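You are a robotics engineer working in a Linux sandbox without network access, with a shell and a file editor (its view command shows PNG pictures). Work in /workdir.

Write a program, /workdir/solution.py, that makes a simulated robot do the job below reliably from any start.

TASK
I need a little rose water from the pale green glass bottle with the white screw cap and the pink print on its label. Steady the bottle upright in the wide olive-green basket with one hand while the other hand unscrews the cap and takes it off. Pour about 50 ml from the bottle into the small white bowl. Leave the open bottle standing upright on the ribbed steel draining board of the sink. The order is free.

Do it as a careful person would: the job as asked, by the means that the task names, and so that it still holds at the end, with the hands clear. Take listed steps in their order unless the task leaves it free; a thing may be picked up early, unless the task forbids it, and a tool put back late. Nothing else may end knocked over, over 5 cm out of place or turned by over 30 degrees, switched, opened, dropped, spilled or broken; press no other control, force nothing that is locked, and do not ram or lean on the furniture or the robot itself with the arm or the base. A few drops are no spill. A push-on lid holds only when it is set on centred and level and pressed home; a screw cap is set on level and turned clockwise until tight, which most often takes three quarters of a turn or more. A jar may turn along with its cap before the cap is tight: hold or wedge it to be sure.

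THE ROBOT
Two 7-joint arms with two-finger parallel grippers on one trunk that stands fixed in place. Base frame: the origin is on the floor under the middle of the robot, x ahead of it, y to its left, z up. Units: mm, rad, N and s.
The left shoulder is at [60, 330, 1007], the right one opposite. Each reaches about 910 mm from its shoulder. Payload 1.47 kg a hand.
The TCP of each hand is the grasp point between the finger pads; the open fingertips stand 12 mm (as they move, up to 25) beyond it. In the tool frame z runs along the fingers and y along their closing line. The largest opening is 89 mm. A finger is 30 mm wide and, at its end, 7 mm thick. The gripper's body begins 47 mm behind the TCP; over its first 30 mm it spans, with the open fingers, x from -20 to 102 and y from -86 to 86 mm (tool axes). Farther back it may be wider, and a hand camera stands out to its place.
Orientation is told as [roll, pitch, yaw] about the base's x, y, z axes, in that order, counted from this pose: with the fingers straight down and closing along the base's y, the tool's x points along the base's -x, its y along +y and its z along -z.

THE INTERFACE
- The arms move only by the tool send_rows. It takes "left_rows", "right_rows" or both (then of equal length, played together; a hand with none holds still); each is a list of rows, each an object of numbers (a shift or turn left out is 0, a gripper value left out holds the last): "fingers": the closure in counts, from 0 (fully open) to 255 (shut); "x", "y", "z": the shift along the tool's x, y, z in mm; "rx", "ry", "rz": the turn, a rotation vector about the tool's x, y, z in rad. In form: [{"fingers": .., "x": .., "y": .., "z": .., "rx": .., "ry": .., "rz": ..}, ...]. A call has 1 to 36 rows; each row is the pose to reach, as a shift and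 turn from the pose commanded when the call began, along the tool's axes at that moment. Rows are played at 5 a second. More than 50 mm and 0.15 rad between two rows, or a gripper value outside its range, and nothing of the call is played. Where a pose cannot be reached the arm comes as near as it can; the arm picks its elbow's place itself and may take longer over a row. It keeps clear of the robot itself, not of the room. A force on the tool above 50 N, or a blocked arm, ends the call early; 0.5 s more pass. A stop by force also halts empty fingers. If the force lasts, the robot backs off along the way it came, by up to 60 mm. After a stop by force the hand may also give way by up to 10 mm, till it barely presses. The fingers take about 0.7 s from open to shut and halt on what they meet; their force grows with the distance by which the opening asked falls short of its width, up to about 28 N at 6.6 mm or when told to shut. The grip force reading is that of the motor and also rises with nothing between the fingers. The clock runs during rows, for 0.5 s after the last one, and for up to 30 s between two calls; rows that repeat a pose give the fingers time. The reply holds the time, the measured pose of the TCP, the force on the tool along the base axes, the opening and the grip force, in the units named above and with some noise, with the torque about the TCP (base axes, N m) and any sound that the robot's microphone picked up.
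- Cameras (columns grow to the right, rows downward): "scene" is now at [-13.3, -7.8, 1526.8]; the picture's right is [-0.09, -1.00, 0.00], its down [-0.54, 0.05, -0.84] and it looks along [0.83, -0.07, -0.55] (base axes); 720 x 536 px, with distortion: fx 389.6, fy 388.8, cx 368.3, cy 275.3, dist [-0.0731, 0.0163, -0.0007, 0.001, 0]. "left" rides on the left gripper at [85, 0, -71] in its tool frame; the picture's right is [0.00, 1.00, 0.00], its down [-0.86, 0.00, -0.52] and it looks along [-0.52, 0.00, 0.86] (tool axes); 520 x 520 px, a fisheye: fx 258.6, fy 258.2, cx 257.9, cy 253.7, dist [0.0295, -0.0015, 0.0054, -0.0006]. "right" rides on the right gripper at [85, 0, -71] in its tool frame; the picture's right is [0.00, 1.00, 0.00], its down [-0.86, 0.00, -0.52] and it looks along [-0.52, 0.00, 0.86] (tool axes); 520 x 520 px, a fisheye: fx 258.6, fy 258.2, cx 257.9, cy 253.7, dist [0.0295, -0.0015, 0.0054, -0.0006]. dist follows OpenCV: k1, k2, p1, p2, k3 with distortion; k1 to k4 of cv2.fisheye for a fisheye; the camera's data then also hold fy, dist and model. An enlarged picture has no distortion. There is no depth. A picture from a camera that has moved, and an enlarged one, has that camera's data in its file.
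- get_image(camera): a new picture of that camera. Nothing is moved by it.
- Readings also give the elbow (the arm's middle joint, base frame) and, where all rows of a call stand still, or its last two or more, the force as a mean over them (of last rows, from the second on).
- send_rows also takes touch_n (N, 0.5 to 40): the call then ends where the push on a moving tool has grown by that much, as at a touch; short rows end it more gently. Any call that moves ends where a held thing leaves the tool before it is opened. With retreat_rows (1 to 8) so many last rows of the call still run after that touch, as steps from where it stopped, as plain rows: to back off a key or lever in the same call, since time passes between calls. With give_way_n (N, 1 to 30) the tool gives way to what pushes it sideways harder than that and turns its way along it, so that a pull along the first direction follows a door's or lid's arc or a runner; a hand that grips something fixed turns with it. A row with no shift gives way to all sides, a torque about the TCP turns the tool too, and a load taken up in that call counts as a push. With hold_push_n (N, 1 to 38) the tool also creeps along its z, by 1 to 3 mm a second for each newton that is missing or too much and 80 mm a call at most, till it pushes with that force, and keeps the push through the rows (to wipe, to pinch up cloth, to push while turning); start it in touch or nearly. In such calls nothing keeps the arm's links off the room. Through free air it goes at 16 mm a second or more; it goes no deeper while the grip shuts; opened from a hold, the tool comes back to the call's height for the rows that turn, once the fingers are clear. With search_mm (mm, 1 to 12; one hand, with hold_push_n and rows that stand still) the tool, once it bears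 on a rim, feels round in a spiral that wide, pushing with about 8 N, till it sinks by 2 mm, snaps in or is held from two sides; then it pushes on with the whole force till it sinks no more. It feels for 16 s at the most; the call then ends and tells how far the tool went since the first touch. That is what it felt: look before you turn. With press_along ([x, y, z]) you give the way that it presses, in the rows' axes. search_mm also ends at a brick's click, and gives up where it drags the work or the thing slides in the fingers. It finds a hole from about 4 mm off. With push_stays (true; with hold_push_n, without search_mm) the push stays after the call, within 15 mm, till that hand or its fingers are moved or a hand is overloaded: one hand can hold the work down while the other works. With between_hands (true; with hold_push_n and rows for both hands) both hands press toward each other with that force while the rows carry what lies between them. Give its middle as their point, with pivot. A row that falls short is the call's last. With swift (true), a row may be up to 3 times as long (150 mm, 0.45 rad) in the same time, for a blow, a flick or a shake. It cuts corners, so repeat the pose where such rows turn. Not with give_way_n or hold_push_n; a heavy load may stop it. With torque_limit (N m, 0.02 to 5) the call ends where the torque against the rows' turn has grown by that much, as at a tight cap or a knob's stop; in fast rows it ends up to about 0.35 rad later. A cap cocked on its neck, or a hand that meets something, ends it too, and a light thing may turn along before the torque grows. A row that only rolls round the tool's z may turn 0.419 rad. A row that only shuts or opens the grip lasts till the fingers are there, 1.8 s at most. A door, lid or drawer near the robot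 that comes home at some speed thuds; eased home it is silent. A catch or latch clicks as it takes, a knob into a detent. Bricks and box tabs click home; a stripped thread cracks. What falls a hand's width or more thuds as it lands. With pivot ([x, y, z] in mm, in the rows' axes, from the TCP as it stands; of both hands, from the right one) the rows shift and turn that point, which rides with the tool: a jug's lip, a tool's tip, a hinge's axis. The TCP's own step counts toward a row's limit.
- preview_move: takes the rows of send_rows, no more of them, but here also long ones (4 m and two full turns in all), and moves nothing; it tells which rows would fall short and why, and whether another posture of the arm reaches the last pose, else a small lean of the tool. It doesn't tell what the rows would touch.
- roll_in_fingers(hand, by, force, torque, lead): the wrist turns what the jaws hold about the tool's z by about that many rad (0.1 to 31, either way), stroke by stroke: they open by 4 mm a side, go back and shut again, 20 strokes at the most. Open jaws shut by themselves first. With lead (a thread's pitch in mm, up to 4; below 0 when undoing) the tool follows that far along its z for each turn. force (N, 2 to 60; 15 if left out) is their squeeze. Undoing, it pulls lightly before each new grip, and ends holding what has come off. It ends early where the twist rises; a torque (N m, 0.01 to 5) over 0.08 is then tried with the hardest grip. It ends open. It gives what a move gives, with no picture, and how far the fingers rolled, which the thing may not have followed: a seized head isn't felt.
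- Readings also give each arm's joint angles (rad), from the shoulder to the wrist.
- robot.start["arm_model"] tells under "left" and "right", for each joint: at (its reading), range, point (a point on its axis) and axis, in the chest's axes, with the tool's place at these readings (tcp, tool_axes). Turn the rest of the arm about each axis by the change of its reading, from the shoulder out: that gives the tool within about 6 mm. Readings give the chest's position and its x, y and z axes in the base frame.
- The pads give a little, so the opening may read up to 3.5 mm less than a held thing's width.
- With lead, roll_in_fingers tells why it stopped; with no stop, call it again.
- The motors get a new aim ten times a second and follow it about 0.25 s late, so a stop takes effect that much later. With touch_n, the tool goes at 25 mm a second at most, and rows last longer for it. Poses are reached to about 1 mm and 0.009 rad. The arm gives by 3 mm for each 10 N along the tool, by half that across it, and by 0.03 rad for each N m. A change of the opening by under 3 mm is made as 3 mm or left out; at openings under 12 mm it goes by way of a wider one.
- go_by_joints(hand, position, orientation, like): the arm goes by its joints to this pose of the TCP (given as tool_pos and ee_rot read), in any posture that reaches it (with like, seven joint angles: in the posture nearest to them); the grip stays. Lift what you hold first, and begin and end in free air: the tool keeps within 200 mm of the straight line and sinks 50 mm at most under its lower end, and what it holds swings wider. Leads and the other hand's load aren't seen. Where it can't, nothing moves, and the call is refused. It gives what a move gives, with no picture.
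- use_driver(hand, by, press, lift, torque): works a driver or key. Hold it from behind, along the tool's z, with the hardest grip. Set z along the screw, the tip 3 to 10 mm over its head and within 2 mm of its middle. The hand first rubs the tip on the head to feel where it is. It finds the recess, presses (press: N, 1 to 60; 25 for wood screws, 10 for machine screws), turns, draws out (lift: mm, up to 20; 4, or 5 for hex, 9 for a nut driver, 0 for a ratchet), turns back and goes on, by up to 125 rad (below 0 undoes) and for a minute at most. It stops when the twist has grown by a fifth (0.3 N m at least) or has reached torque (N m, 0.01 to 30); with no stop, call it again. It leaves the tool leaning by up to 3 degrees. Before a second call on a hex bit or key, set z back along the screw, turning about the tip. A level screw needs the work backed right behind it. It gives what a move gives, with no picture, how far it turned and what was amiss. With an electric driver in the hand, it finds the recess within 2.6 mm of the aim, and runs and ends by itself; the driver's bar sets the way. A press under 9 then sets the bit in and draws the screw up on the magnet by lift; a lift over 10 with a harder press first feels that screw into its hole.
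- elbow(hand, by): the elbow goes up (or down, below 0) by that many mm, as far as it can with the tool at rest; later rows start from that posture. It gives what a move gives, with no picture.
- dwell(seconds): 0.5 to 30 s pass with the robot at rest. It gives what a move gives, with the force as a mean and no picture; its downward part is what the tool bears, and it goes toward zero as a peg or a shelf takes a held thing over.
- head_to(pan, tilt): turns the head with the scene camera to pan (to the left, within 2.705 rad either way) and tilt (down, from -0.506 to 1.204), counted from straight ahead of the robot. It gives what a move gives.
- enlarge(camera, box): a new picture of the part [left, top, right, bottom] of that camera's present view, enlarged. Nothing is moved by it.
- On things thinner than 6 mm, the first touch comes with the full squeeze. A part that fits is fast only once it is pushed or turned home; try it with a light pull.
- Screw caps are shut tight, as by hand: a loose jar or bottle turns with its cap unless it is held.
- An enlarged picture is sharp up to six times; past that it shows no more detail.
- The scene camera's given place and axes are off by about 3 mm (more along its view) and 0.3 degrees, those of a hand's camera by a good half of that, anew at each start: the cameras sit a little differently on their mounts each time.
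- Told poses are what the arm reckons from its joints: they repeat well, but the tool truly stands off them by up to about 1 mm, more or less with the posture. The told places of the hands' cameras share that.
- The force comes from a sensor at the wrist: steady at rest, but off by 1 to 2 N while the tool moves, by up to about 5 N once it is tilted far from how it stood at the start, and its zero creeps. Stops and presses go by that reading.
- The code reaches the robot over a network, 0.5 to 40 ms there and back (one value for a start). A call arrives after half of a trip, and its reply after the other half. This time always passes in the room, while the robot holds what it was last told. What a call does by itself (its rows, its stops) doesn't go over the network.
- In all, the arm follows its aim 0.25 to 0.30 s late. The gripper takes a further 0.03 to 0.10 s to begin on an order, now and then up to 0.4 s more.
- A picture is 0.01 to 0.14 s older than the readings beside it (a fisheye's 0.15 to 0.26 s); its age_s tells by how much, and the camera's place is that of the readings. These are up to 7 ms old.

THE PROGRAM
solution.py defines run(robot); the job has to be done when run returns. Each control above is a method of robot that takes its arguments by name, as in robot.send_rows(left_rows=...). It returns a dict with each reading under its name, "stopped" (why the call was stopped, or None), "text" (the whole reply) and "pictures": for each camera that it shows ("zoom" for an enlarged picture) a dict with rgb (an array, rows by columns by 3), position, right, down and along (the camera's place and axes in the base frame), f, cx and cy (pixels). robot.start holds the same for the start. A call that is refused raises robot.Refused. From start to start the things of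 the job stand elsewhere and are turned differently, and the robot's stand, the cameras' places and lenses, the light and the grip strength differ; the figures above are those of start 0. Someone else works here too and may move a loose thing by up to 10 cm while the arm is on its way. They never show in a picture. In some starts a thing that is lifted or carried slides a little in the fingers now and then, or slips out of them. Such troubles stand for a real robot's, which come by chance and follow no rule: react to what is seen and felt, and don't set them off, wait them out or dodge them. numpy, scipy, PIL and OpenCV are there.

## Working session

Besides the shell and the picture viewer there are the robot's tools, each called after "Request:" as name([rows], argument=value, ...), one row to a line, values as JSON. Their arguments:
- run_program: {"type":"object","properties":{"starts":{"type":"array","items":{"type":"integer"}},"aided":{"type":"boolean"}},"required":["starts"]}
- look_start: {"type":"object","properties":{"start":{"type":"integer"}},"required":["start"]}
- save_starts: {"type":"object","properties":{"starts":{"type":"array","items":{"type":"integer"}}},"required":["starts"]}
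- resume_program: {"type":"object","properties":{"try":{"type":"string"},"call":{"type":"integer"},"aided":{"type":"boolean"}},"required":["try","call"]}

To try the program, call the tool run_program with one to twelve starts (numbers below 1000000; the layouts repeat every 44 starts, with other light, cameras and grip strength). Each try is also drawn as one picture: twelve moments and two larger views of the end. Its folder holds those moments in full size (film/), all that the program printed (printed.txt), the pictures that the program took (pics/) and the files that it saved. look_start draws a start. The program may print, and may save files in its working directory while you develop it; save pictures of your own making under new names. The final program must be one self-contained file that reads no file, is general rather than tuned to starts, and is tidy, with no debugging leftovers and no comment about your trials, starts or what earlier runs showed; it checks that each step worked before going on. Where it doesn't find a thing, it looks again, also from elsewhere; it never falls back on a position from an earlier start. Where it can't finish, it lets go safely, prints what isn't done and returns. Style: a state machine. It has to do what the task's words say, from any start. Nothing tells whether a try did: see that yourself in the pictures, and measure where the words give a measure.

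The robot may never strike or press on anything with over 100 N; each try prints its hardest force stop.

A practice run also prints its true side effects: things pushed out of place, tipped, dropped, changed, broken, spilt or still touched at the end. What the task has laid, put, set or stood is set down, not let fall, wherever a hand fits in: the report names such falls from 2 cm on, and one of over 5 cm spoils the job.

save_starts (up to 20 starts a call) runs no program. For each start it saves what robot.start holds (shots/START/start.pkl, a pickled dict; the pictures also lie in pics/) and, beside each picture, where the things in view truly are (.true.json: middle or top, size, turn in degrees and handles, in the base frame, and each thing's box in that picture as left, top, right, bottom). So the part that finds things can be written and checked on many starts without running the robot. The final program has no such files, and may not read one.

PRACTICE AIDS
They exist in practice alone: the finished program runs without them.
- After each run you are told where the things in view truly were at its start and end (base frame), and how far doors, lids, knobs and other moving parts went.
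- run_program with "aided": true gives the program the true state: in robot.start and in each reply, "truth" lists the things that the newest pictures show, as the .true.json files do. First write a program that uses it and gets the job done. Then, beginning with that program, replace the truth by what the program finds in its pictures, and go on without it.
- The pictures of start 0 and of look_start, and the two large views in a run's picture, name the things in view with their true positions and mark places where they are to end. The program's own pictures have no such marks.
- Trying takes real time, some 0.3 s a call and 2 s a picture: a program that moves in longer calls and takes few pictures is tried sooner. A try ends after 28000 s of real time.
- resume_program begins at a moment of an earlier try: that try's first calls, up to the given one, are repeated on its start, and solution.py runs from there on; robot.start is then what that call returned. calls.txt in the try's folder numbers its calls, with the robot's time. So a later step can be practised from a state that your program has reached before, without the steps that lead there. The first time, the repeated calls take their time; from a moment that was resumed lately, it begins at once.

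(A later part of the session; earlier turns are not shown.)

```bash
cd /workdir; cat src/00_head.py src/10_view.py
```

```text
"""Pour about 50 ml of rose water into the white bowl and leave the bottle on the draining board.

The left hand steadies the bottle in the basket while the right hand turns the cap off from the
side, stroke by stroke, and lays it on the board. The left hand pours, watched by the right
hand's camera, and stands the bottle back in the basket, because the board is beyond its reach.
The right hand carries it on from there. Units: mm, N, s and ml; angles in degrees unless noted.
"""
import time
import warnings
from collections import Counter, namedtuple
from contextlib import suppress
from enum import Enum
from functools import partial

import cv2
import numpy as np
from scipy import ndimage
from scipy.spatial.transform import Rotation

UP = np.array([0.0, 0.0, 1.0])

# The bottle; heights count from its foot. The outline lists (height, radius).
BOTTLE_RADIUS = 34.0
BOTTLE_OUTLINE = np.array([(0, 34), (35, 34), (70, 34), (105, 34), (140, 34), (160, 31), (185, 22),
                           (211, 13), (248, 13)], float)
STRIPES, COLLAR_HEIGHT, LIP_HEIGHT = (48.5, 122.0), 232.0, 248.0
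CAP_BOTTOM, CAP_PITCH = 235.0, 4.0

# The basket and the bowl; heights count from the worktop. The wall lists (height, inner radius).
WORKTOP, RIB_PITCH = 890.0, 35.0
BASKET_RADIUS, BASKET_HEIGHT, BASKET_FLOOR = 150.0, 78.0, 4.0
BOWL_RADIUS, BOWL_HEIGHT, BOWL_FLOOR = 54.3, 61.0, 3.0
BOWL_WALL = np.array([(-2, 17.5), (3, 22.4), (11, 29.2), (20, 35.9), (27.5, 41.3), (40, 46.5), (61, 52)])

# The grips. A hand comes from the side with its camera up and its fingers dipping a little; its
# grasp point stays a little short of the bottle's axis.
BODY_GRIP_HEIGHT, BODY_GRIP_DIP, BODY_GRIP_SHORT = 112.0, 14.0, 3.0
CAP_GRIP_HEIGHT, CAP_GRIP_DIP, CAP_GRIP_SHORT = 255.0, 30.0, 9.0
BODY_WIDTHS, CAP_WIDTHS = (62.0, 71.0), (28.5, 35.0)
OPEN, ROUND_CAP, SHUT = 0, 115, 255
STAND_OFFS = ((240, 110), (150, 60), (75, 20))    # back and up from the grip, on the way to it
DROOP = 1.5                                       # of a hand under the bottle's weight
MOST_SLIDE = 15.0                                 # of the bottle in the fingers
CARRY_HEIGHT = WORKTOP + BASKET_HEIGHT + 55       # of the bottle's foot

# The pour.
WANTED_ML, TOLERANCE_ML = 50.0, 5.0
RUNNING_ML = 7.0                                  # what the gauge misses while the water runs
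STOP_LAG = 1.2                                    # from a picture to the end of the stream
SLOW_FLOW = 3.0                                   # ml a second; below it the bottle tips further
SAFE_TILT, DRY_TILT, CAREFUL_TILT, LAST_TILT = 60.0, 79.0, 85.0, 102.0
MOST_WEIGHT_POURED = 1.8

# The robot.
SHOULDER = {"left": np.array([60.0, 330.0, 1007.0]), "right": np.array([60.0, -330.0, 1007.0])}
CAMERA_IN_TOOL = np.array([85.0, 0.0, -71.0])
HAND_CORNERS = np.array(
    [(sx * x, sy * y, z) for sx in (-1, 1) for sy in (-1, 1) for x, y, z in
     [(15, 48, 18), (15, 55, -20), (8, 82, -62), (24, 50, -48), (38, 48, -150), (45, 45, -250)]]
    + [(x, sy * 17, z) for sy in (-1, 1) for x, z in
       [(-56, -82), (-56, -118), (109, -85), (93, -63), (72, -75)]], float)


class Failed(Exception):
    """A step that could not be done."""


# ---------------------------------------------------------------------------------------------
# Geometry
# ---------------------------------------------------------------------------------------------

Pose = namedtuple("Pose", "p R")
FINGERS_DOWN = np.diag([-1.0, 1.0, -1.0])


def turn(rotation_vector):
    return Rotation.from_rotvec(rotation_vector).as_matrix()


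def rotvec(R):
    return Rotation.from_matrix(R).as_rotvec()


def heading(yaw):
    return np.array([np.cos(np.radians(yaw)), np.sin(np.radians(yaw)), 0.0])


def yaw_of(v):
    return float(np.degrees(np.arctan2(v[1], v[0])))


def apart(a, b):
    """The level distance between points."""
    return np.linalg.norm(np.subtract(a, b)[..., :2], axis=-1)


def at_height(p, z):
    return np.array([p[0], p[1], z])


def from_side(yaw, dip):
    """Tool axes with the camera up and the fingers pointing along yaw, dip below the level."""
    z = np.cos(np.radians(dip)) * heading(yaw) - np.sin(np.radians(dip)) * UP
    y = heading(yaw - 90)
    return np.column_stack([np.cross(y, z), y, z])


def shifted(pose, back=0.0, up=0.0):
    return Pose(pose.p - back * pose.R[:, 2] + up * UP, pose.R)


def blend(a, b, t):
    return Pose(a.p + t * (b.p - a.p), turn(t * rotvec(b.R @ a.R.T)) @ a.R)


def reach_to_spare(hand, pose):
    """How much farther the wrist could go from the shoulder with the tool at this pose."""
    wrist = pose.R.T @ (pose.p - SHOULDER[hand]) - [0, 0, 247]
    return 649 - np.hypot(wrist[2], np.hypot(wrist[0], wrist[1]) - 76)


def on_cap(foot, yaw, up=0.0):
    """The pose of a hand on the cap of a bottle that stands at foot."""
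    R = from_side(yaw, CAP_GRIP_DIP)
    return Pose(foot + (CAP_GRIP_HEIGHT + up) * UP - CAP_GRIP_SHORT * R[:, 2], R)


class Bottle(namedtuple("Bottle", "foot axis")):
    """Where the bottle is, in the base frame or in the frame of the hand that holds it."""

    def at(self, height):
        return self.foot + height * self.axis

    @property
    def tilt(self):
        return float(np.degrees(np.arccos(np.clip(self.axis[2], -1, 1))))

    def in_tool(self, pose):
        return Bottle(pose.R.T @ (self.foot - pose.p), pose.R.T @ self.axis)

    def in_base(self, pose):
        return Bottle(pose.p + pose.R @ self.foot, pose.R @ self.axis)

    def standing(self, foot, yaw):
        """The pose in which a hand that holds the bottle so has it upright at foot."""
        dip = np.degrees(np.arctan2(-self.axis[2], self.axis[0])) - DROOP
        R = from_side(yaw, np.clip(dip, 6, 32))
        return Pose(foot - R @ self.foot, R)

    def skin(self):
        """Points all over the glass, in the frame of the hand."""
        angles = np.arange(16) * np.pi / 8
        ring = np.outer(np.cos(angles), [0, 1, 0]) + np.outer(np.sin(angles), np.cross(self.axis, [0, 1, 0]))
        return np.vstack([self.at(h) + r * ring for h, r in BOTTLE_OUTLINE])


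class Pouring:
    """The left hand's poses for tipping the bottle about its lip, clear of what stands below."""
    LIP_SHORT, LIP_ABOVE, CLEARANCE = 10.0, 42.0, 14.0

    def __init__(self, held, bowl, basket):
        self.held, self.bowl, self.basket = held, bowl, basket
        self.yaw = min(range(-70, -30, 3), key=self.cost)

    def cost(self, yaw):
        spare = min(reach_to_spare("left", self.pose(tilt, yaw)) for tilt in (0, SAFE_TILT, DRY_TILT, LAST_TILT))
        lip = self.held.in_base(self.pose(88, yaw)).at(LIP_HEIGHT)
        return lip[2] + 5 * max(0, 25 - spare) + 0.5 * abs(yaw + 48)

    def pose(self, tilt, yaw=None):
        yaw = self.yaw if yaw is None else yaw
        upright, toward = self.held.standing(self.bowl, yaw).R, heading(yaw + 90)
        R, far_tipped = (turn(np.radians(t) * np.cross(UP, toward)) @ upright for t in (tilt, max(tilt, SAFE_TILT)))
        p = at_height(self.bowl - self.LIP_SHORT * toward - far_tipped @ self.held.at(LIP_HEIGHT), 0)
        corners = p + np.vstack([HAND_CORNERS, self.held.skin()]) @ R.T
        below = WORKTOP + np.maximum(BASKET_HEIGHT * (apart(corners, self.basket) < BASKET_RADIUS + 18),
                                     BOWL_HEIGHT * (apart(corners, self.bowl) < BOWL_RADIUS + 12))
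        lowest = np.interp(tilt, (0, SAFE_TILT, DRY_TILT), (CARRY_HEIGHT, CARRY_HEIGHT - 20, WORKTOP))
        z = max((np.maximum(below + self.CLEARANCE, lowest) - corners[:, 2]).max(),
                WORKTOP + BOWL_HEIGHT + self.LIP_ABOVE - (R @ self.held.at(LIP_HEIGHT))[2])
        return Pose(p + z * UP, R)

    def path(self, first, last):
        return [self.pose(tilt) for tilt in np.linspace(first, last, 2 + int(abs(last - first) / 6))]

    def watching(self):
        """The right hand's pose for looking into the bowl past the bottle."""
        choices = []
        for bearing in range(40, 100, 5):
            for distance in (230, 260, 300, 340):
                eye = at_height(self.bowl - distance * heading(bearing), WORKTOP + 385)
                R = from_side(min(bearing, (bearing + yaw_of(eye - SHOULDER["right"])) / 2), 30)
                pose = Pose(eye - R @ CAMERA_IN_TOOL, R)
                cost = (abs(bearing - self.yaw - 140) + 0.1 * distance + 5 * max(0, 30 - reach_to_spare("right", pose))
                        + max(0, pose.p[0] - self.basket[0] - 70))
                choices.append((cost, pose))
        return min(choices, key=lambda choice: choice[0])[1]




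# ---------------------------------------------------------------------------------------------
# Seeing: models of the things are laid over the pictures and moved until they fit
# ---------------------------------------------------------------------------------------------

class View:
    """A picture with its camera, split into layers that do not depend on the exposure."""

    def __init__(self, picture):
        red, green, blue = np.moveaxis(np.log(np.asarray(picture["rgb"], np.float32) + 12), -1, 0)
        self.layers = {"bright": (red + green + blue) / 3, "pink": red - green, "blue": blue - red, "olive": green - blue}
        self.smoothed = {}
        self.shape = red.shape
        self.position = np.array(picture["position"], float)
        self.axes = Rotation.from_matrix([picture["right"], picture["down"], picture["along"]]).as_matrix()
        self.f = picture["f"]
        self.focal = np.array([self.f, picture.get("fy", self.f)], np.float32)
        self.centre = np.array([picture["cx"], picture["cy"]], np.float32)
        self.dist = [float(k) for k in picture.get("dist", [0] * 5)]
        self.fisheye = picture.get("model") == "fisheye"

    def project(self, points):
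        """The pixels [column, row] of points in the base frame."""
        x, y, z = np.moveaxis(((points - self.position) @ self.axes.T).astype(np.float32), -1, 0)
        if self.fisheye:
            k1, k2, k3, k4 = self.dist
            r = np.hypot(x, y) + 1e-6
            angle = np.arctan2(r, z)
            a2 = angle * angle
            scale = angle * (1 + a2 * (k1 + a2 * (k2 + a2 * (k3 + a2 * k4)))) / r
            u, v = x * scale, y * scale
        else:
            k1, k2, p1, p2, k3 = self.dist
            x, y = x / np.maximum(z, 1), y / np.maximum(z, 1)
            r2 = np.minimum(x * x + y * y, 4)
            scale = 1 + r2 * (k1 + r2 * (k2 + r2 * k3))
            u = x * scale + 2 * p1 * x * y + p2 * (r2 + 2 * x * x)
            v = y * scale + p1 * (r2 + 2 * y * y) + 2 * p2 * x * y
        return np.stack([u, v], -1) * self.focal + self.centre

    def read(self, points, blur, *layers):
        """The layers' values at the points, smoothed over blur mm; NaN outside the picture."""
        distance = np.linalg.norm(points.reshape(-1, 3)[::97].mean(0) - self.position)
        sigma = max(0.5, round(2 * blur * self.f / distance) / 2)
        pixels = self.project(points).reshape(len(points), -1, 2).astype(np.float32)
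        values = []
        for layer in layers:
            if (layer, sigma) not in self.smoothed:
                self.smoothed[layer, sigma] = cv2.GaussianBlur(self.layers[layer], (0, 0), sigma)
            found = cv2.remap(self.smoothed[layer, sigma], pixels, None, cv2.INTER_LINEAR, borderValue=np.nan)
            values.append(found.reshape(points.shape[:-1]))
        return values if len(layers) > 1 else values[0]

    def rings(self, feet, axes, circles, angles):
        """Points [thing, circle, angle] on the circles (height, radius) of round things. Angle 0
        faces the camera."""
        axes = np.broadcast_to(axes, feet.shape)
        across = np.cross(axes, self.position - feet)
        across /= np.linalg.norm(across, axis=1, keepdims=True)
        facing, angles = np.cross(across, axes), np.radians(angles)[:, None]
        outward = np.cos(angles) * facing[:, None] + np.sin(angles) * across[:, None]
        heights, radii = np.transpose(circles)[:, :, None, None]
        return feet[:, None, None] + heights * axes[:, None, None] + radii * outward[:, None]


def agreement(contrast, full):
    """The share of the last axis that shows a contrast, each point counting 1 at the most."""
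    return np.nan_to_num(np.clip(contrast / full, -0.3, 1)).mean(-1)


def search(match, centre, reach, step):
    """The three numbers within reach of a centre that match best, and their match."""
    best, reach = np.array(centre, float), np.array(reach, float)
    while True:
        grid = [np.arange(-int(r / step), int(r / step) + 1) * step for r in reach]
        trials = best + np.stack(np.meshgrid(*grid), -1).reshape(-1, 3)
        matches = np.concatenate([match(trials[i:i + 2000], max(0.3, 0.4 * step))
                                  for i in range(0, len(trials), 2000)])
        best = trials[np.argmax(matches)]
        if step < 0.5:
            return best, float(matches.max())
        reach, step = 1.4 * step * (reach > 0), step / 3


def bottle_match(view, feet, blur, axes=UP):
    """Two pink stripes bound the label; green glass tapers from there to a white collar."""
    low, high = STRIPES
    circles = [(h, BOTTLE_RADIUS) for h in (low, high, low + 7, high - 7, low - 10, high + 10)]
    circles += [(COLLAR_HEIGHT, 15.5), (COLLAR_HEIGHT - 10, 13)]
    pink = view.read(view.rings(feet, axes, circles, np.linspace(-72, 72, 11)), blur, "pink")
    stripes = agreement(pink[:, :2] - np.maximum(pink[:, 2:4], pink[:, 4:6]), 0.5).mean(1)
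    glass = agreement(pink[:, [2, 3, 6]] - pink[:, [4, 5, 7]], 0.2)
    heights = np.linspace(150, 222, 7)
    radii, gap = np.interp(heights, *BOTTLE_OUTLINE.T), 2.5 + blur
    circles = np.vstack([np.c_[heights, radii + gap], np.c_[heights, radii - gap]])
    sides = view.read(view.rings(feet, axes, circles, [-90, 90]), max(blur, 1.0), "pink")
    outline = agreement(sides[:, :7] - sides[:, 7:], 0.2).mean(1)
    return 0.4 * stripes + glass @ [0.05, 0.05, 0.15] + 0.35 * outline


def bare_neck_match(view, bottle):
    """Green glass above the collar, where the white cap was."""
    feet = bottle.foot + np.arange(-8, 9)[:, None] * bottle.axis
    rings = view.rings(feet, bottle.axis, [(COLLAR_HEIGHT, 15.5), (COLLAR_HEIGHT - 10, 13), (COLLAR_HEIGHT + 10, 13)],
                       np.linspace(-40, 40, 5))
    pink = view.read(rings, 0.7, "pink")
    collar = np.argmax(agreement(pink[:, 0] - pink[:, 1], 0.2))
    return agreement(pink[collar, 0] - pink[collar, 2], 0.12)


def bowl_match(view, feet, blur):
    """A bright rim with the dark worktop behind it, beside it and in front of the bowl's foot."""
    gap = 0.5 + 1.5 * blur
    rim = [(BOWL_HEIGHT, BOWL_RADIUS - gap), (BOWL_HEIGHT, BOWL_RADIUS + gap)]
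    edge = view.read(view.rings(feet, UP, rim, np.linspace(80, 280, 41)), blur, "bright")
    inside = view.read(view.rings(feet, UP, [(BOWL_HEIGHT, 20), (BOWL_HEIGHT, 42)], np.arange(0, 360, 40)), 2.0, "bright")
    front = view.read(view.rings(feet, UP, [(BOWL_HEIGHT, 42), (0, 66)], np.linspace(-90, 90, 9)), 2.0, "bright")
    spotted = np.nan_to_num(np.minimum(np.abs(inside[:, 0] - inside[:, 1]), 0.5), nan=0.5).mean(1)
    return 0.75 * agreement(edge[:, 0] - edge[:, 1], 1.3) + 0.25 * agreement(front[:, 0] - front[:, 1], 1.0) - 0.5 * spotted


def basket_match(view, feet, blur):
    """Olive green all over within the rim, and not beyond it."""
    gap = 3 + 1.5 * blur
    circles = [(BASKET_HEIGHT, r) for r in (BASKET_RADIUS - gap, BASKET_RADIUS + gap, 100)]
    olive = view.read(view.rings(feet, UP, circles, np.arange(0, 360, 9)), max(blur, 1.5), "olive")
    return 0.8 * agreement(olive[:, 0] - olive[:, 1], 0.15) + 0.2 * agreement(olive[:, 2] - 0.1, 0.1)


def fit_held(view, pose, held):
    """Where a bottle sits in the fingers, and its match. Between flat pads it can only slide
    along itself, slide along the fingers and lean about their closing line."""
    across = np.cross(held.axis, [0.0, 1.0, 0.0])

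    def varied(changes):
        slide, shift, lean = np.atleast_2d(changes).T[:, :, None]
        axes = np.cos(lean / BODY_GRIP_HEIGHT) * held.axis + np.sin(lean / BODY_GRIP_HEIGHT) * across
        return held.at(BODY_GRIP_HEIGHT - slide) + shift * across - BODY_GRIP_HEIGHT * axes, axes

    def match(changes, blur):
        feet, axes = varied(changes)
        return bottle_match(view, pose.p + feet @ pose.R.T, blur, axes @ pose.R.T)

    best, quality = search(match, (48, 0, 0), (72, 18, 42), 3.0)
    return Bottle(*(v[0] for v in varied(best))), quality


def ribbed_area(view, step=2.0):
    """Points of the worktop that show the draining board's ribs, and how far inside them each is."""
    x, y = np.arange(450, 1100, step), np.arange(-750, 250, step)
    points = np.stack(np.meshgrid(x, y, [WORKTOP], indexing="ij"), -1)[:, :, 0]
    bright = np.nan_to_num(view.read(points, 1.0, "bright"))
    lines = ndimage.gaussian_filter1d(bright - ndimage.median_filter(bright, (11, 1)), 8 / step, axis=1)
    waves = np.sqrt(np.minimum(np.abs(lines), 0.25)) * np.exp(2j * np.pi * x / RIB_PITCH)[:, None]
    depth = ndimage.distance_transform_edt(np.abs(ndimage.gaussian_filter(waves, (30 / step, 12 / step))) > 0.045)
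    patches, _ = ndimage.label(depth > 20 / step)
    inside = (patches == patches.flat[np.argmax(depth)]) & (patches > 0)
    return points[inside], step * depth[inside]


class Gauge:
    """Reads how much the bowl holds from where the water's blue tint ends on its wall."""
    STEP, BAND, LEAST_TINT, MENISCUS = 0.25, 12, 0.022, 0.9

    def __init__(self, empty, foot, bottle):
        heights = np.arange(BOWL_WALL[0, 0], 50, self.STEP)
        radii = np.interp(heights, *BOWL_WALL.T)
        slices = np.pi * radii ** 2 * self.STEP * (heights > BOWL_FLOOR) / 1000
        self.volumes = np.interp(heights - self.MENISCUS, heights, np.cumsum(slices))
        self.wall = empty.rings(foot[None], UP, np.c_[heights, radii], np.arange(0, 360, 4))[0]
        self.dry, bright = empty.read(self.wall, 0.5, "blue", "bright")
        self.eye, rim = empty.position, foot + BOWL_HEIGHT * UP
        rays = self.eye - self.wall
        at_rim = self.wall + rays * (rim - self.wall)[..., 2:] / rays[..., 2:]
        self.in_sight = ((np.linalg.norm(at_rim - rim, axis=-1) < BOWL_RADIUS - 5)
                         & (bright > np.nanmedian(bright) - 0.6) & self.clear_of(bottle))

    def clear_of(self, bottle):
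        """The points of the wall that the bottle does not hide."""
        heights = np.arange(40, LIP_HEIGHT + 1, 8.0)
        centres, radii = bottle.at(heights[:, None]) - self.eye, np.interp(heights, *BOTTLE_OUTLINE.T)
        rays = (self.wall - self.eye) / np.linalg.norm(self.wall - self.eye, axis=-1, keepdims=True)
        return ((centres ** 2).sum(1) - (rays @ centres.T) ** 2 > (radii + 7) ** 2).all(-1)

    def read(self, view, bottle):
        """The millilitres in the bowl."""
        seen = self.in_sight & self.clear_of(bottle)
        columns = seen[(self.volumes > 20) & (self.volumes < 80)].all(0)
        if columns.sum() < 6:
            raise Failed("the inside of the bowl is hidden")
        tint = np.where(seen, view.read(self.wall, 0.5, "blue") - self.dry, np.nan)[:, columns]
        bands = np.lib.stride_tricks.sliding_window_view(tint, self.BAND, axis=0).mean(-1)
        edges = np.nan_to_num(bands[:-self.BAND] - bands[self.BAND:])
        levels = self.volumes[edges.argmax(0) + self.BAND]
        return float(np.median(np.where(edges.max(0) > self.LEAST_TINT, levels, 0)))
```

```bash
cd /workdir; cat src/30_hand.py src/50_job.py
```

```text
# ---------------------------------------------------------------------------------------------
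# The robot
# ---------------------------------------------------------------------------------------------

class Body:
    """The robot's controls, with its newest readings."""
    PICTURE_AGE = 0.3

    def __init__(self, robot):
        self.robot = robot
        self.readings = robot.start

    def call(self, control, **arguments):
        try:
            reply = getattr(self.robot, control)(**arguments)
        except self.robot.Refused as refusal:
            raise Failed(f"{control} was refused: {refusal}") from refusal
        if "left_tool_pos" in reply:
            self.readings = reply
        return reply

    def view(self, camera):
        time.sleep(self.PICTURE_AGE)
        return View(self.call("get_image", camera=camera)["pictures"][camera])

    def close_up(self, camera, wide, point, radius):
        """An enlarged view of what lies within radius of a point, given a wide view from there;
        the wide view itself if that is close already."""
        u, v = wide.project(point)
        half = radius * wide.f / np.linalg.norm(point - wide.position)
        rows, columns = wide.shape
        box = np.clip([u - half, v - half, u + half, v + half], 0, [columns, rows, columns, rows])
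        if half > 0.3 * rows or min(box[2] - box[0], box[3] - box[1]) < half:
            return wide
        reply = self.call("enlarge", camera=camera, box=[int(round(side)) for side in box])
        return View(reply["pictures"]["zoom"])


class Hand:
    """One arm, moved by poses in the base frame. aim is the pose that it was last told."""

    def __init__(self, body, name):
        self.body, self.name = body, name
        self.aim = self.pose

    def reading(self, what):
        return self.body.readings[f"{self.name}_{what}"]

    @property
    def pose(self):
        R = Rotation.from_euler("xyz", self.reading("ee_rot")).as_matrix() @ FINGERS_DOWN
        return Pose(np.array(self.reading("tool_pos"), float), R)

    def grips(self, widths):
        return widths[0] < self.reading("grip_width") < widths[1]

    def play(self, poses, fingers=None, **options):
        """Goes through the poses, one a row. Returns why it stopped early, or None."""
        for first in range(0, len(poses), 36):
            part, rows = poses[first:first + 36], []
            for pose in part:
                step = np.r_[self.aim.R.T @ (pose.p - self.aim.p), rotvec(self.aim.R.T @ pose.R)]
                rows.append(dict(zip(("x", "y", "z", "rx", "ry", "rz"), map(float, step))))
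                if fingers is not None:
                    rows[-1]["fingers"] = fingers
            stopped = self.body.call("send_rows", **{self.name + "_rows": rows}, **options)["stopped"]
            now, self.aim = self.pose, part[-1]
            if stopped:
                self.aim = now
                return stopped
            if np.linalg.norm(now.p - self.aim.p) > 8 or np.linalg.norm(rotvec(now.R @ self.aim.R.T)) > 0.06:
                self.aim = now
                return "it is out of reach"
        return None

    def move(self, *stations, step=35.0, swing=0.11, **options):
        """Goes through the stations in straight lines, easing in and out, by at most step mm and
        swing rad a row. Returns why it stopped early, or None."""
        stations = [self.aim, *stations]
        lengths = [max(np.linalg.norm(b.p - a.p) / step, np.linalg.norm(rotvec(b.R @ a.R.T)) / swing, 1e-6)
                   for a, b in zip(stations, stations[1:])]
        marks = np.r_[0, np.cumsum(lengths)]
        if marks[-1] < 0.02 and "fingers" not in options:
            return None
        count = int(np.ceil(marks[-1])) + (2 if marks[-1] > 1 else 0)
        speed = np.minimum(3, np.minimum(np.arange(count), np.arange(count)[::-1]) + 1)
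        poses = []
        for mark in np.cumsum(speed) / speed.sum() * marks[-1]:
            i = min(np.searchsorted(marks, mark, side="right"), len(lengths)) - 1
            poses.append(blend(stations[i], stations[i + 1], (mark - marks[i]) / lengths[i]))
        return self.play(poses, **options)

    def go(self, *stations, **options):
        """A move that has to arrive."""
        stopped = self.move(*stations, **options)
        if stopped:
            raise Failed(f"the {self.name} hand did not get to {stations[-1].p.round()}: {stopped}")

    def feel(self, pose, newton, step, **options):
        """Goes straight toward a pose until it meets that force. Tells whether it did."""
        start, way = self.aim, pose.p - self.aim.p
        stopped = self.move(pose, step=step, touch_n=newton, **options)
        if stopped and "row's line" in stopped:
            self.aim = blend(start, pose, np.clip((self.pose.p - start.p) @ way / (way @ way), 0, 1))
        return stopped is not None

    def swing_to(self, pose, posture):
        """Goes by the joints to a pose, in the posture nearest to the given one."""
        with warnings.catch_warnings():
            warnings.simplefilter("ignore")
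            angles = Rotation.from_matrix(pose.R @ FINGERS_DOWN).as_euler("xyz")
        self.body.call("go_by_joints", hand=self.name, position=pose.p.tolist(),
                       orientation=angles.tolist(), like=list(posture))
        self.aim = pose if np.linalg.norm(self.pose.p - pose.p) < 4 else self.pose

    def grip(self, fingers):
        self.body.call("send_rows", **{self.name + "_rows": [{"fingers": fingers}]})

    def force(self):
        """The force on the tool, as last read."""
        return np.array(self.reading("contact_force"))


# ---------------------------------------------------------------------------------------------
# The job
# ---------------------------------------------------------------------------------------------

# How to look for a thing: the height of its foot, a ball (height, radius) that holds it, the first
# step of the search, and the match that is asked where it is expected and where it is not.
Thing = namedtuple("Thing", "name match level middle radius step likely sure")
BOTTLE = Thing("bottle", bottle_match, WORKTOP + BASKET_FLOOR, 130, 150, 5, 0.33, 0.4)
BOWL = Thing("bowl", bowl_match, WORKTOP, 15, 80, 6, 0.34, 0.65)
BASKET = Thing("basket", basket_match, WORKTOP, 60, 200, 10, 0.33, 0.42)
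HELD_MATCH = 0.17

# The hands wait beside the head's view, with the right elbow turned in and away from the fridge.
READY = {"left": (Pose(np.array([600.0, 420.0, 1130.0]), from_side(-10, 14)), (-1.6, 0.55, 1.8, 2.5, 0.2, -0.45, -0.7)),
         "right": (Pose(np.array([570.0, -350.0, 1150.0]), from_side(0, 25)), (1.65, 1.1, -2.0, 2.35, 2.1, 0.75, -1.25))}
# The head's pan and tilt (rad) and the hands' shift for each look round.
LOOKOUTS = ((0.0, 0.58, (0, 0, 0)), (0.3, 0.7, (-20, 70, 70)), (-0.3, 0.7, (20, -70, 50)))
BOARD_YAW = 10.0


class State(Enum):
    SURVEY = "survey"
    GRASP = "grasp"
    UNSCREW = "unscrew"
    LAY_CAP = "lay_cap"
    LIFT = "lift"
    AIM = "aim"
    TIP = "tip"
    POUR = "pour"
    TIP_BACK = "tip_back"
    TO_BASKET = "to_basket"
    TO_BOARD = "to_board"
    RELEASE = "release"
    CHECK = "check"
    DONE = "done"


class Job:
    """A state machine: each state is a method that checks its own work and returns the next state."""
    MOST_VISITS = 10

    def __init__(self, robot):
        self.body = Body(robot)
        self.left, self.right = Hand(self.body, "left"), Hand(self.body, "right")
        self.carrier, self.watcher = self.left, self.right
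        self.state, self.visits = State.SURVEY, Counter()
        self.places = {}            # the foot of each thing, as last seen
        self.board = None           # the draining board's points, and how far inside it they are
        self.taken_spots = []       # on the board
        self.held = None            # the bottle in the carrier's frame
        self.tare = 0.0             # the carrier's upward force reading when empty
        self.pouring = None
        self.cap_off, self.poured, self.on_board = False, None, False

    def run(self):
        try:
            while self.state is not State.DONE:
                self.visits[self.state] += 1
                if self.visits[self.state] > self.MOST_VISITS:
                    raise Failed("it was tried too often")
                self.state = getattr(self, self.state.value)()
        except Failed as trouble:
            print(f"Stopped at the step '{self.state.value}': {trouble}.")
            self.let_go()
        self.report()

    def report(self):
        print("The cap is off." if self.cap_off else "NOT DONE: taking the cap off.")
        if self.poured is None or abs(self.poured - WANTED_ML) > 2 * TOLERANCE_ML:
            print(f"NOT DONE: pouring about {WANTED_ML:.0f} ml into the bowl.")
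        if self.poured is not None:
            print(f"The bowl holds about {self.poured:.0f} ml.")
        print("The bottle stands on the draining board." if self.on_board and self.state is State.DONE
              else "NOT DONE: standing the bottle on the draining board.")

    # Looking ---------------------------------------------------------------------------------

    def find(self, thing, *cameras, anywhere=False):
        """Looks for a thing round its last place, or all over the worktop, with one camera after
        another. Tells whether one of them saw it."""
        centre, reach = ((780, 0, thing.level), (330, 550, 0)) if anywhere else (self.places[thing], (130, 130, 0))
        for camera in cameras:
            wide = self.body.view(camera)
            place, _ = search(partial(thing.match, wide), centre, reach, thing.step)
            close = self.body.close_up(camera, wide, place + thing.middle * UP, thing.radius)
            place, match = search(partial(thing.match, close), place, (18, 18, 0), 3.0)
            if match > (thing.sure if anywhere else thing.likely):
                self.places[thing] = place
                return True
        return False

    def find_again(self, thing, *cameras):
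        if not self.find(thing, *cameras) and not self.find(thing, *cameras, anywhere=True):
            raise Failed(f"the {thing.name} is not to be seen")

    def see_held(self):
        """Sees how the bottle sits in the carrier's fingers. Tells whether a camera showed it."""
        for camera in (self.watcher.name, "scene"):
            view = self.body.close_up(camera, self.body.view(camera), self.bottle.at(110), 165)
            held, match = fit_held(view, self.carrier.pose, self.held)
            if match > HELD_MATCH:
                self.held = held
                return True
        return False

    def check_held(self):
        if self.load() < 3.5 or not self.see_held():
            raise Failed("the bottle is not in the fingers")

    @property
    def bottle(self):
        return self.held.in_base(self.carrier.pose)

    @property
    def has_slid(self):
        return abs(-self.held.foot @ self.held.axis - BODY_GRIP_HEIGHT) > MOST_SLIDE

    def load(self):
        """The weight that the carrier bears."""
        return self.tare - self.carrier.force()[2]

    def board_spot(self, margin, wish):
        """A free spot that far inside the ribs and clear of the basket, toward a wished point."""
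        points, inside = self.board
        cost = (apart(points, wish) + 5 * np.maximum(0, margin - inside)
                + 5 * np.maximum(0, BASKET_RADIUS + 95 - apart(points, self.places[BASKET])))
        for spot in self.taken_spots:
            cost += 10 * np.maximum(0, 85 - apart(points, spot))
        return points[np.argmin(cost)]

    def bottle_spot(self):
        points, inside = self.board
        return self.board_spot(55, np.average(points, 0, inside) - (30, 0, 0))

    # Moving ----------------------------------------------------------------------------------

    def yaw_to(self, hand, place):
        """A hand comes from its shoulder, turned a little away from the other hand."""
        return yaw_of(place - SHOULDER[hand.name]) + (8 if hand is self.right else -8)

    def on_bottle(self, hand):
        foot = self.places[BOTTLE]
        R = from_side(self.yaw_to(hand, foot), BODY_GRIP_DIP)
        return Pose(foot + BODY_GRIP_HEIGHT * UP - BODY_GRIP_SHORT * R[:, 2], R)

    def stand_off(self, hand):
        """Brings a hand to where it sees the bottle's place and is out of the other hand's way."""
        hand.go(shifted(self.on_bottle(hand), *STAND_OFFS[0]))

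    def carry(self, pose):
        """Takes the upright bottle to a pose: first up, if that is higher, and then across."""
        aim = self.carrier.aim
        self.carrier.go(shifted(aim, up=max(0, pose.p[2] - aim.p[2])), pose, step=25)

    def set_down(self, spot, yaw):
        """Stands the bottle on a spot, by touch. Tells whether it stands there, upright."""
        hand = self.carrier
        if apart(self.bottle.foot, spot) > 35:
            self.carry(self.held.standing(at_height(spot, CARRY_HEIGHT), yaw))
        for _ in range(3):
            self.see_held()
            hand.go(self.held.standing(at_height(spot, max(self.bottle.foot[2], spot[2] + 15)), yaw), step=15)
            if not hand.feel(self.held.standing(spot + 12 * UP, yaw), 5, step=5):
                hand.feel(self.held.standing(spot - 20 * UP, yaw), 5, step=2.5)
            if self.load() < 6.5 and self.see_held():
                if self.bottle.foot[2] > spot[2] + 11:
                    break
                if self.bottle.tilt < 6:
                    self.places[BOTTLE] = at_height(self.bottle.foot, spot[2])
                    return True
        self.carry(self.held.standing(at_height(spot, CARRY_HEIGHT), yaw))
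        return False

    # The states ------------------------------------------------------------------------------

    def survey(self):
        if self.visits[State.SURVEY] > len(LOOKOUTS):
            missing = [thing.name for thing in (BOTTLE, BASKET, BOWL) if thing not in self.places]
            raise Failed("not to be seen: " + ", ".join(missing + ["draining board"] * (self.board is None)))
        pan, tilt, shift = LOOKOUTS[self.visits[State.SURVEY] - 1]
        for hand in (self.left, self.right):
            pose, posture = READY[hand.name]
            if self.visits[State.SURVEY] == 1:
                hand.swing_to(pose, posture)
            hand.go(Pose(pose.p + shift, pose.R))
        self.body.call("head_to", pan=pan, tilt=tilt)
        for thing in (BOTTLE, BASKET, BOWL):
            if thing not in self.places:
                self.find(thing, "scene", "right", "left", anywhere=True)
        if self.board is None:
            points, inside = ribbed_area(self.body.view("right"))
            if inside.max(initial=0) > 60:
                self.board = points, inside
        return State.GRASP if len(self.places) == 3 and self.board else State.SURVEY

    def grasp(self):
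        """The carrier takes hold of the standing bottle, and looks at it again on the way."""
        hand = self.carrier
        for stand_off in STAND_OFFS:
            expected = self.places[BOTTLE]
            hand.go(shifted(self.on_bottle(hand), *stand_off))
            self.find_again(BOTTLE, hand.name, self.watcher.name, "scene")
            if apart(expected, self.places[BOTTLE]) > 25:
                return State.GRASP
        if not hand.feel(self.on_bottle(hand), 3.0, step=5):
            self.tare = hand.force()[2]
            hand.grip(SHUT)
            if hand.grips(BODY_WIDTHS):
                foot, axis = Bottle(self.places[BOTTLE], UP).in_tool(hand.pose)
                self.held = Bottle(foot * (1, 0, 1), axis * (1, 0, 1))
                return State.LIFT if self.cap_off else State.UNSCREW
            hand.grip(OPEN)
        hand.go(shifted(hand.aim, *STAND_OFFS[-1]))
        return State.GRASP

    def unscrew(self):
        """The right hand turns the cap, stroke by stroke, until a light pull lifts it off."""
        hand, expected = self.right, self.bottle.at(CAP_BOTTOM)
        self.stand_off(hand)
        if not self.see_held() or self.bottle.tilt > 6:
            return State.RELEASE
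        foot = at_height((expected + self.bottle.at(CAP_BOTTOM)) / 2, BOTTLE.level)
        middle = yaw_of(foot - SHOULDER["right"])
        half = max(a for a in range(15, 36) if a == 15 or reach_to_spare("right", on_cap(foot, middle + a, 45)) > 12)
        yaws, rise = middle + np.linspace(-half, half, 12), 0.0
        hand.go(shifted(on_cap(foot, yaws[0]), back=70), fingers=ROUND_CAP)
        if hand.feel(on_cap(foot, yaws[0]), 5, step=5):
            hand.go(shifted(hand.aim, back=70))
            return State.UNSCREW
        for _ in range(900 // (2 * half)):
            free = hand.force()
            hand.grip(SHUT)
            if not hand.grips(CAP_WIDTHS):
                break
            closing = hand.aim.R[:, 1]
            foot = foot + np.clip(0.3 * (hand.force() - free) @ closing, -2, 2) * closing
            hand.go(*[on_cap(foot, yaw, rise + CAP_PITCH * (yaw - yaws[0]) / 360) for yaw in yaws[1:]], swing=0.13)
            rise += CAP_PITCH * 2 * half / 360
            if not hand.feel(on_cap(foot, yaws[-1], rise + 12), 4, step=3):
                hand.move(on_cap(foot, yaws[-1], 45))
                if hand.grips(CAP_WIDTHS):
                    self.cap_off = True
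                    return State.LAY_CAP
                break
            hand.go(on_cap(foot, yaws[-1], rise))
            hand.grip(ROUND_CAP)
            hand.go(*[on_cap(foot, yaw, rise) for yaw in yaws[-2::-1]], swing=0.14)
        hand.grip(ROUND_CAP)
        hand.go(shifted(hand.aim, back=70))
        self.cap_off = self.neck_is_bare()
        return State.LIFT if self.cap_off else State.UNSCREW

    def neck_is_bare(self):
        self.stand_off(self.right)
        bottle = self.bottle
        view = self.body.close_up("right", self.body.view("right"), bottle.at(CAP_BOTTOM), 50)
        return bare_neck_match(view, bottle) > 0.5

    def lay_cap(self):
        """The cap goes on the draining board, beyond the spot that is meant for the bottle."""
        hand, kept_free = self.right, self.bottle_spot()
        spot = self.board_spot(28, kept_free + (85, -70, 0))
        down = on_cap(spot - CAP_BOTTOM * UP, BOARD_YAW)
        hand.move(Pose(at_height(down.p, hand.aim.p[2]), down.R), shifted(down, up=22))
        if hand.grips(CAP_WIDTHS) and not hand.feel(shifted(down, up=-10), 3, step=2):
            raise Failed("the cap did not meet the board")
        if not hand.grips(CAP_WIDTHS):
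            print("The cap has slipped out of the fingers.")
        hand.grip(ROUND_CAP)
        self.taken_spots.append(spot)
        hand.go(shifted(hand.aim, up=30), shifted(down, back=100, up=200))
        return State.LIFT

    def lift(self):
        self.watcher.go(shifted(self.on_bottle(self.watcher), *STAND_OFFS[0]), fingers=OPEN)
        self.carrier.move(shifted(self.carrier.aim, up=CARRY_HEIGHT - BOTTLE.level), step=20)
        if self.load() < 3.5:
            return State.RELEASE
        if not self.see_held() or self.has_slid:
            return State.TO_BASKET
        self.find_again(BASKET, self.watcher.name, "scene")
        return State.AIM if self.poured is None else State.TO_BOARD

    def aim(self):
        """The bottle goes beside the bowl, and the right hand to where it sees into the bowl."""
        expected = self.places[BOWL]
        self.stand_off(self.right)
        self.pouring = Pouring(self.held, expected, self.places[BASKET])
        self.carry(self.pouring.pose(0))
        self.right.go(self.pouring.watching())
        if not self.find(BOWL, "right"):
            self.stand_off(self.right)
            self.find_again(BOWL, "scene", "right")
            return State.AIM
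        return State.TIP if apart(expected, self.places[BOWL]) < 25 else State.AIM

    def tip(self):
        """Tips the bottle to just before it runs, with a look at it and at the bowl on the way."""
        for first, last in ((0, SAFE_TILT), (SAFE_TILT, DRY_TILT)):
            self.left.go(*self.pouring.path(first, last), step=20, swing=0.07)
            self.check_held()
            if self.has_slid:
                return State.TIP_BACK
            self.pouring.held = self.held
        if not self.find(BOWL, "right") or apart(self.places[BOWL], self.pouring.bowl) > 25:
            return State.TIP_BACK
        self.pouring.bowl = self.places[BOWL]
        self.left.go(self.pouring.pose(DRY_TILT), step=10)
        return State.POUR

    def pour(self):
        """Lets the water run until the gauge shows enough, and reads it again when it is still."""
        look = partial(self.body.close_up, "right", self.body.view("right"), self.places[BOWL] + BOWL.middle * UP, BOWL.radius)
        gauge = Gauge(look(), self.places[BOWL], self.bottle)
        full, tilt, self.poured = self.load(), DRY_TILT, 0.0
        for _ in range(4):
            self.left.go(*self.pouring.path(DRY_TILT, tilt), swing=0.03)
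            readings = []
            while tilt < LAST_TILT and full - self.load() < MOST_WEIGHT_POURED:
                readings.append((self.body.readings["time_s"], gauge.read(look(), self.bottle)))
                volume, flow = trend(readings[-4:])
                if len(readings) > 1 and volume + RUNNING_ML + STOP_LAG * flow > WANTED_ML:
                    break
                if flow < SLOW_FLOW:
                    tilt += 1.5 if tilt < CAREFUL_TILT else 0.5
                if self.left.play([self.pouring.pose(tilt)]):
                    raise Failed("the pour was disturbed")
            self.left.go(self.pouring.pose(DRY_TILT), step=20)
            self.body.call("dwell", seconds=1.5)
            self.poured = gauge.read(look(), self.bottle)
            if self.poured > WANTED_ML - TOLERANCE_ML:
                break
            tilt -= 1.0
        return State.TIP_BACK

    def tip_back(self):
        self.left.go(*self.pouring.path(self.bottle.tilt, 0), step=20, swing=0.08)
        self.stand_off(self.right)
        return State.AIM if self.poured is None and not self.has_slid else State.TO_BASKET

    def to_basket(self):
        hand = self.carrier
        self.find_again(BASKET, self.watcher.name, "scene")
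        spot = at_height(self.places[BASKET] - (10, 0, 0), BOTTLE.level)
        self.see_held()
        return State.RELEASE if self.set_down(spot, self.yaw_to(hand, spot)) else State.TO_BASKET

    def to_board(self):
        spot = self.bottle_spot()
        self.on_board = self.set_down(spot, BOARD_YAW)
        self.taken_spots.append(spot)
        return State.RELEASE if self.on_board else State.TO_BOARD

    def release(self):
        hand = self.carrier
        hand.grip(OPEN)
        self.held = None
        hand.go(shifted(hand.aim, 75, 25), shifted(hand.aim, 130, 110) if self.on_board
                else shifted(self.on_bottle(hand), *STAND_OFFS[0]))
        if self.poured is not None:
            self.carrier, self.watcher = self.right, self.left
        return State.CHECK if self.on_board else State.GRASP

    def check(self):
        expected = self.places[BOTTLE]
        self.find_again(BOTTLE, "right", "left", "scene")
        if apart(expected, self.places[BOTTLE]) > 25:
            raise Failed("the bottle is not where it was stood")
        return State.DONE

    def let_go(self):
        """After a failure: what is held is set down, and the hands draw back."""
        with suppress(Failed):
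            if self.state in (State.UNSCREW, State.LAY_CAP):
                if self.cap_off:
                    self.right.feel(Pose(at_height(self.right.aim.p, WORKTOP), self.right.aim.R), 3, step=5)
                self.right.grip(ROUND_CAP)
                self.right.go(shifted(self.right.aim, up=40), shifted(self.right.aim, back=100, up=100))
        with suppress(Failed):
            if self.held is not None and self.load() > 3.5:
                if self.state in (State.AIM, State.TIP, State.POUR, State.TIP_BACK):
                    self.tip_back()
                spot = at_height(self.places[BASKET], BOTTLE.level)
                if not self.set_down(spot, self.yaw_to(self.carrier, spot)):
                    self.carrier.feel(Pose(at_height(self.carrier.aim.p, WORKTOP + 90), self.carrier.aim.R), 5, step=4)
        with suppress(Failed):
            if self.held is not None and self.load() < 6.5:
                self.release()


def trend(readings):
    """The present volume and the flow, from the last few (time, volume) readings."""
    times, volumes = np.transpose(readings)
    if len(readings) < 2:
        return volumes[-1], 0.0
    flow, volume = np.polyfit(times - times[-1], volumes, 1)
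    return volume, max(flow, 0.0)


def run(robot):
    Job(robot).run()
```

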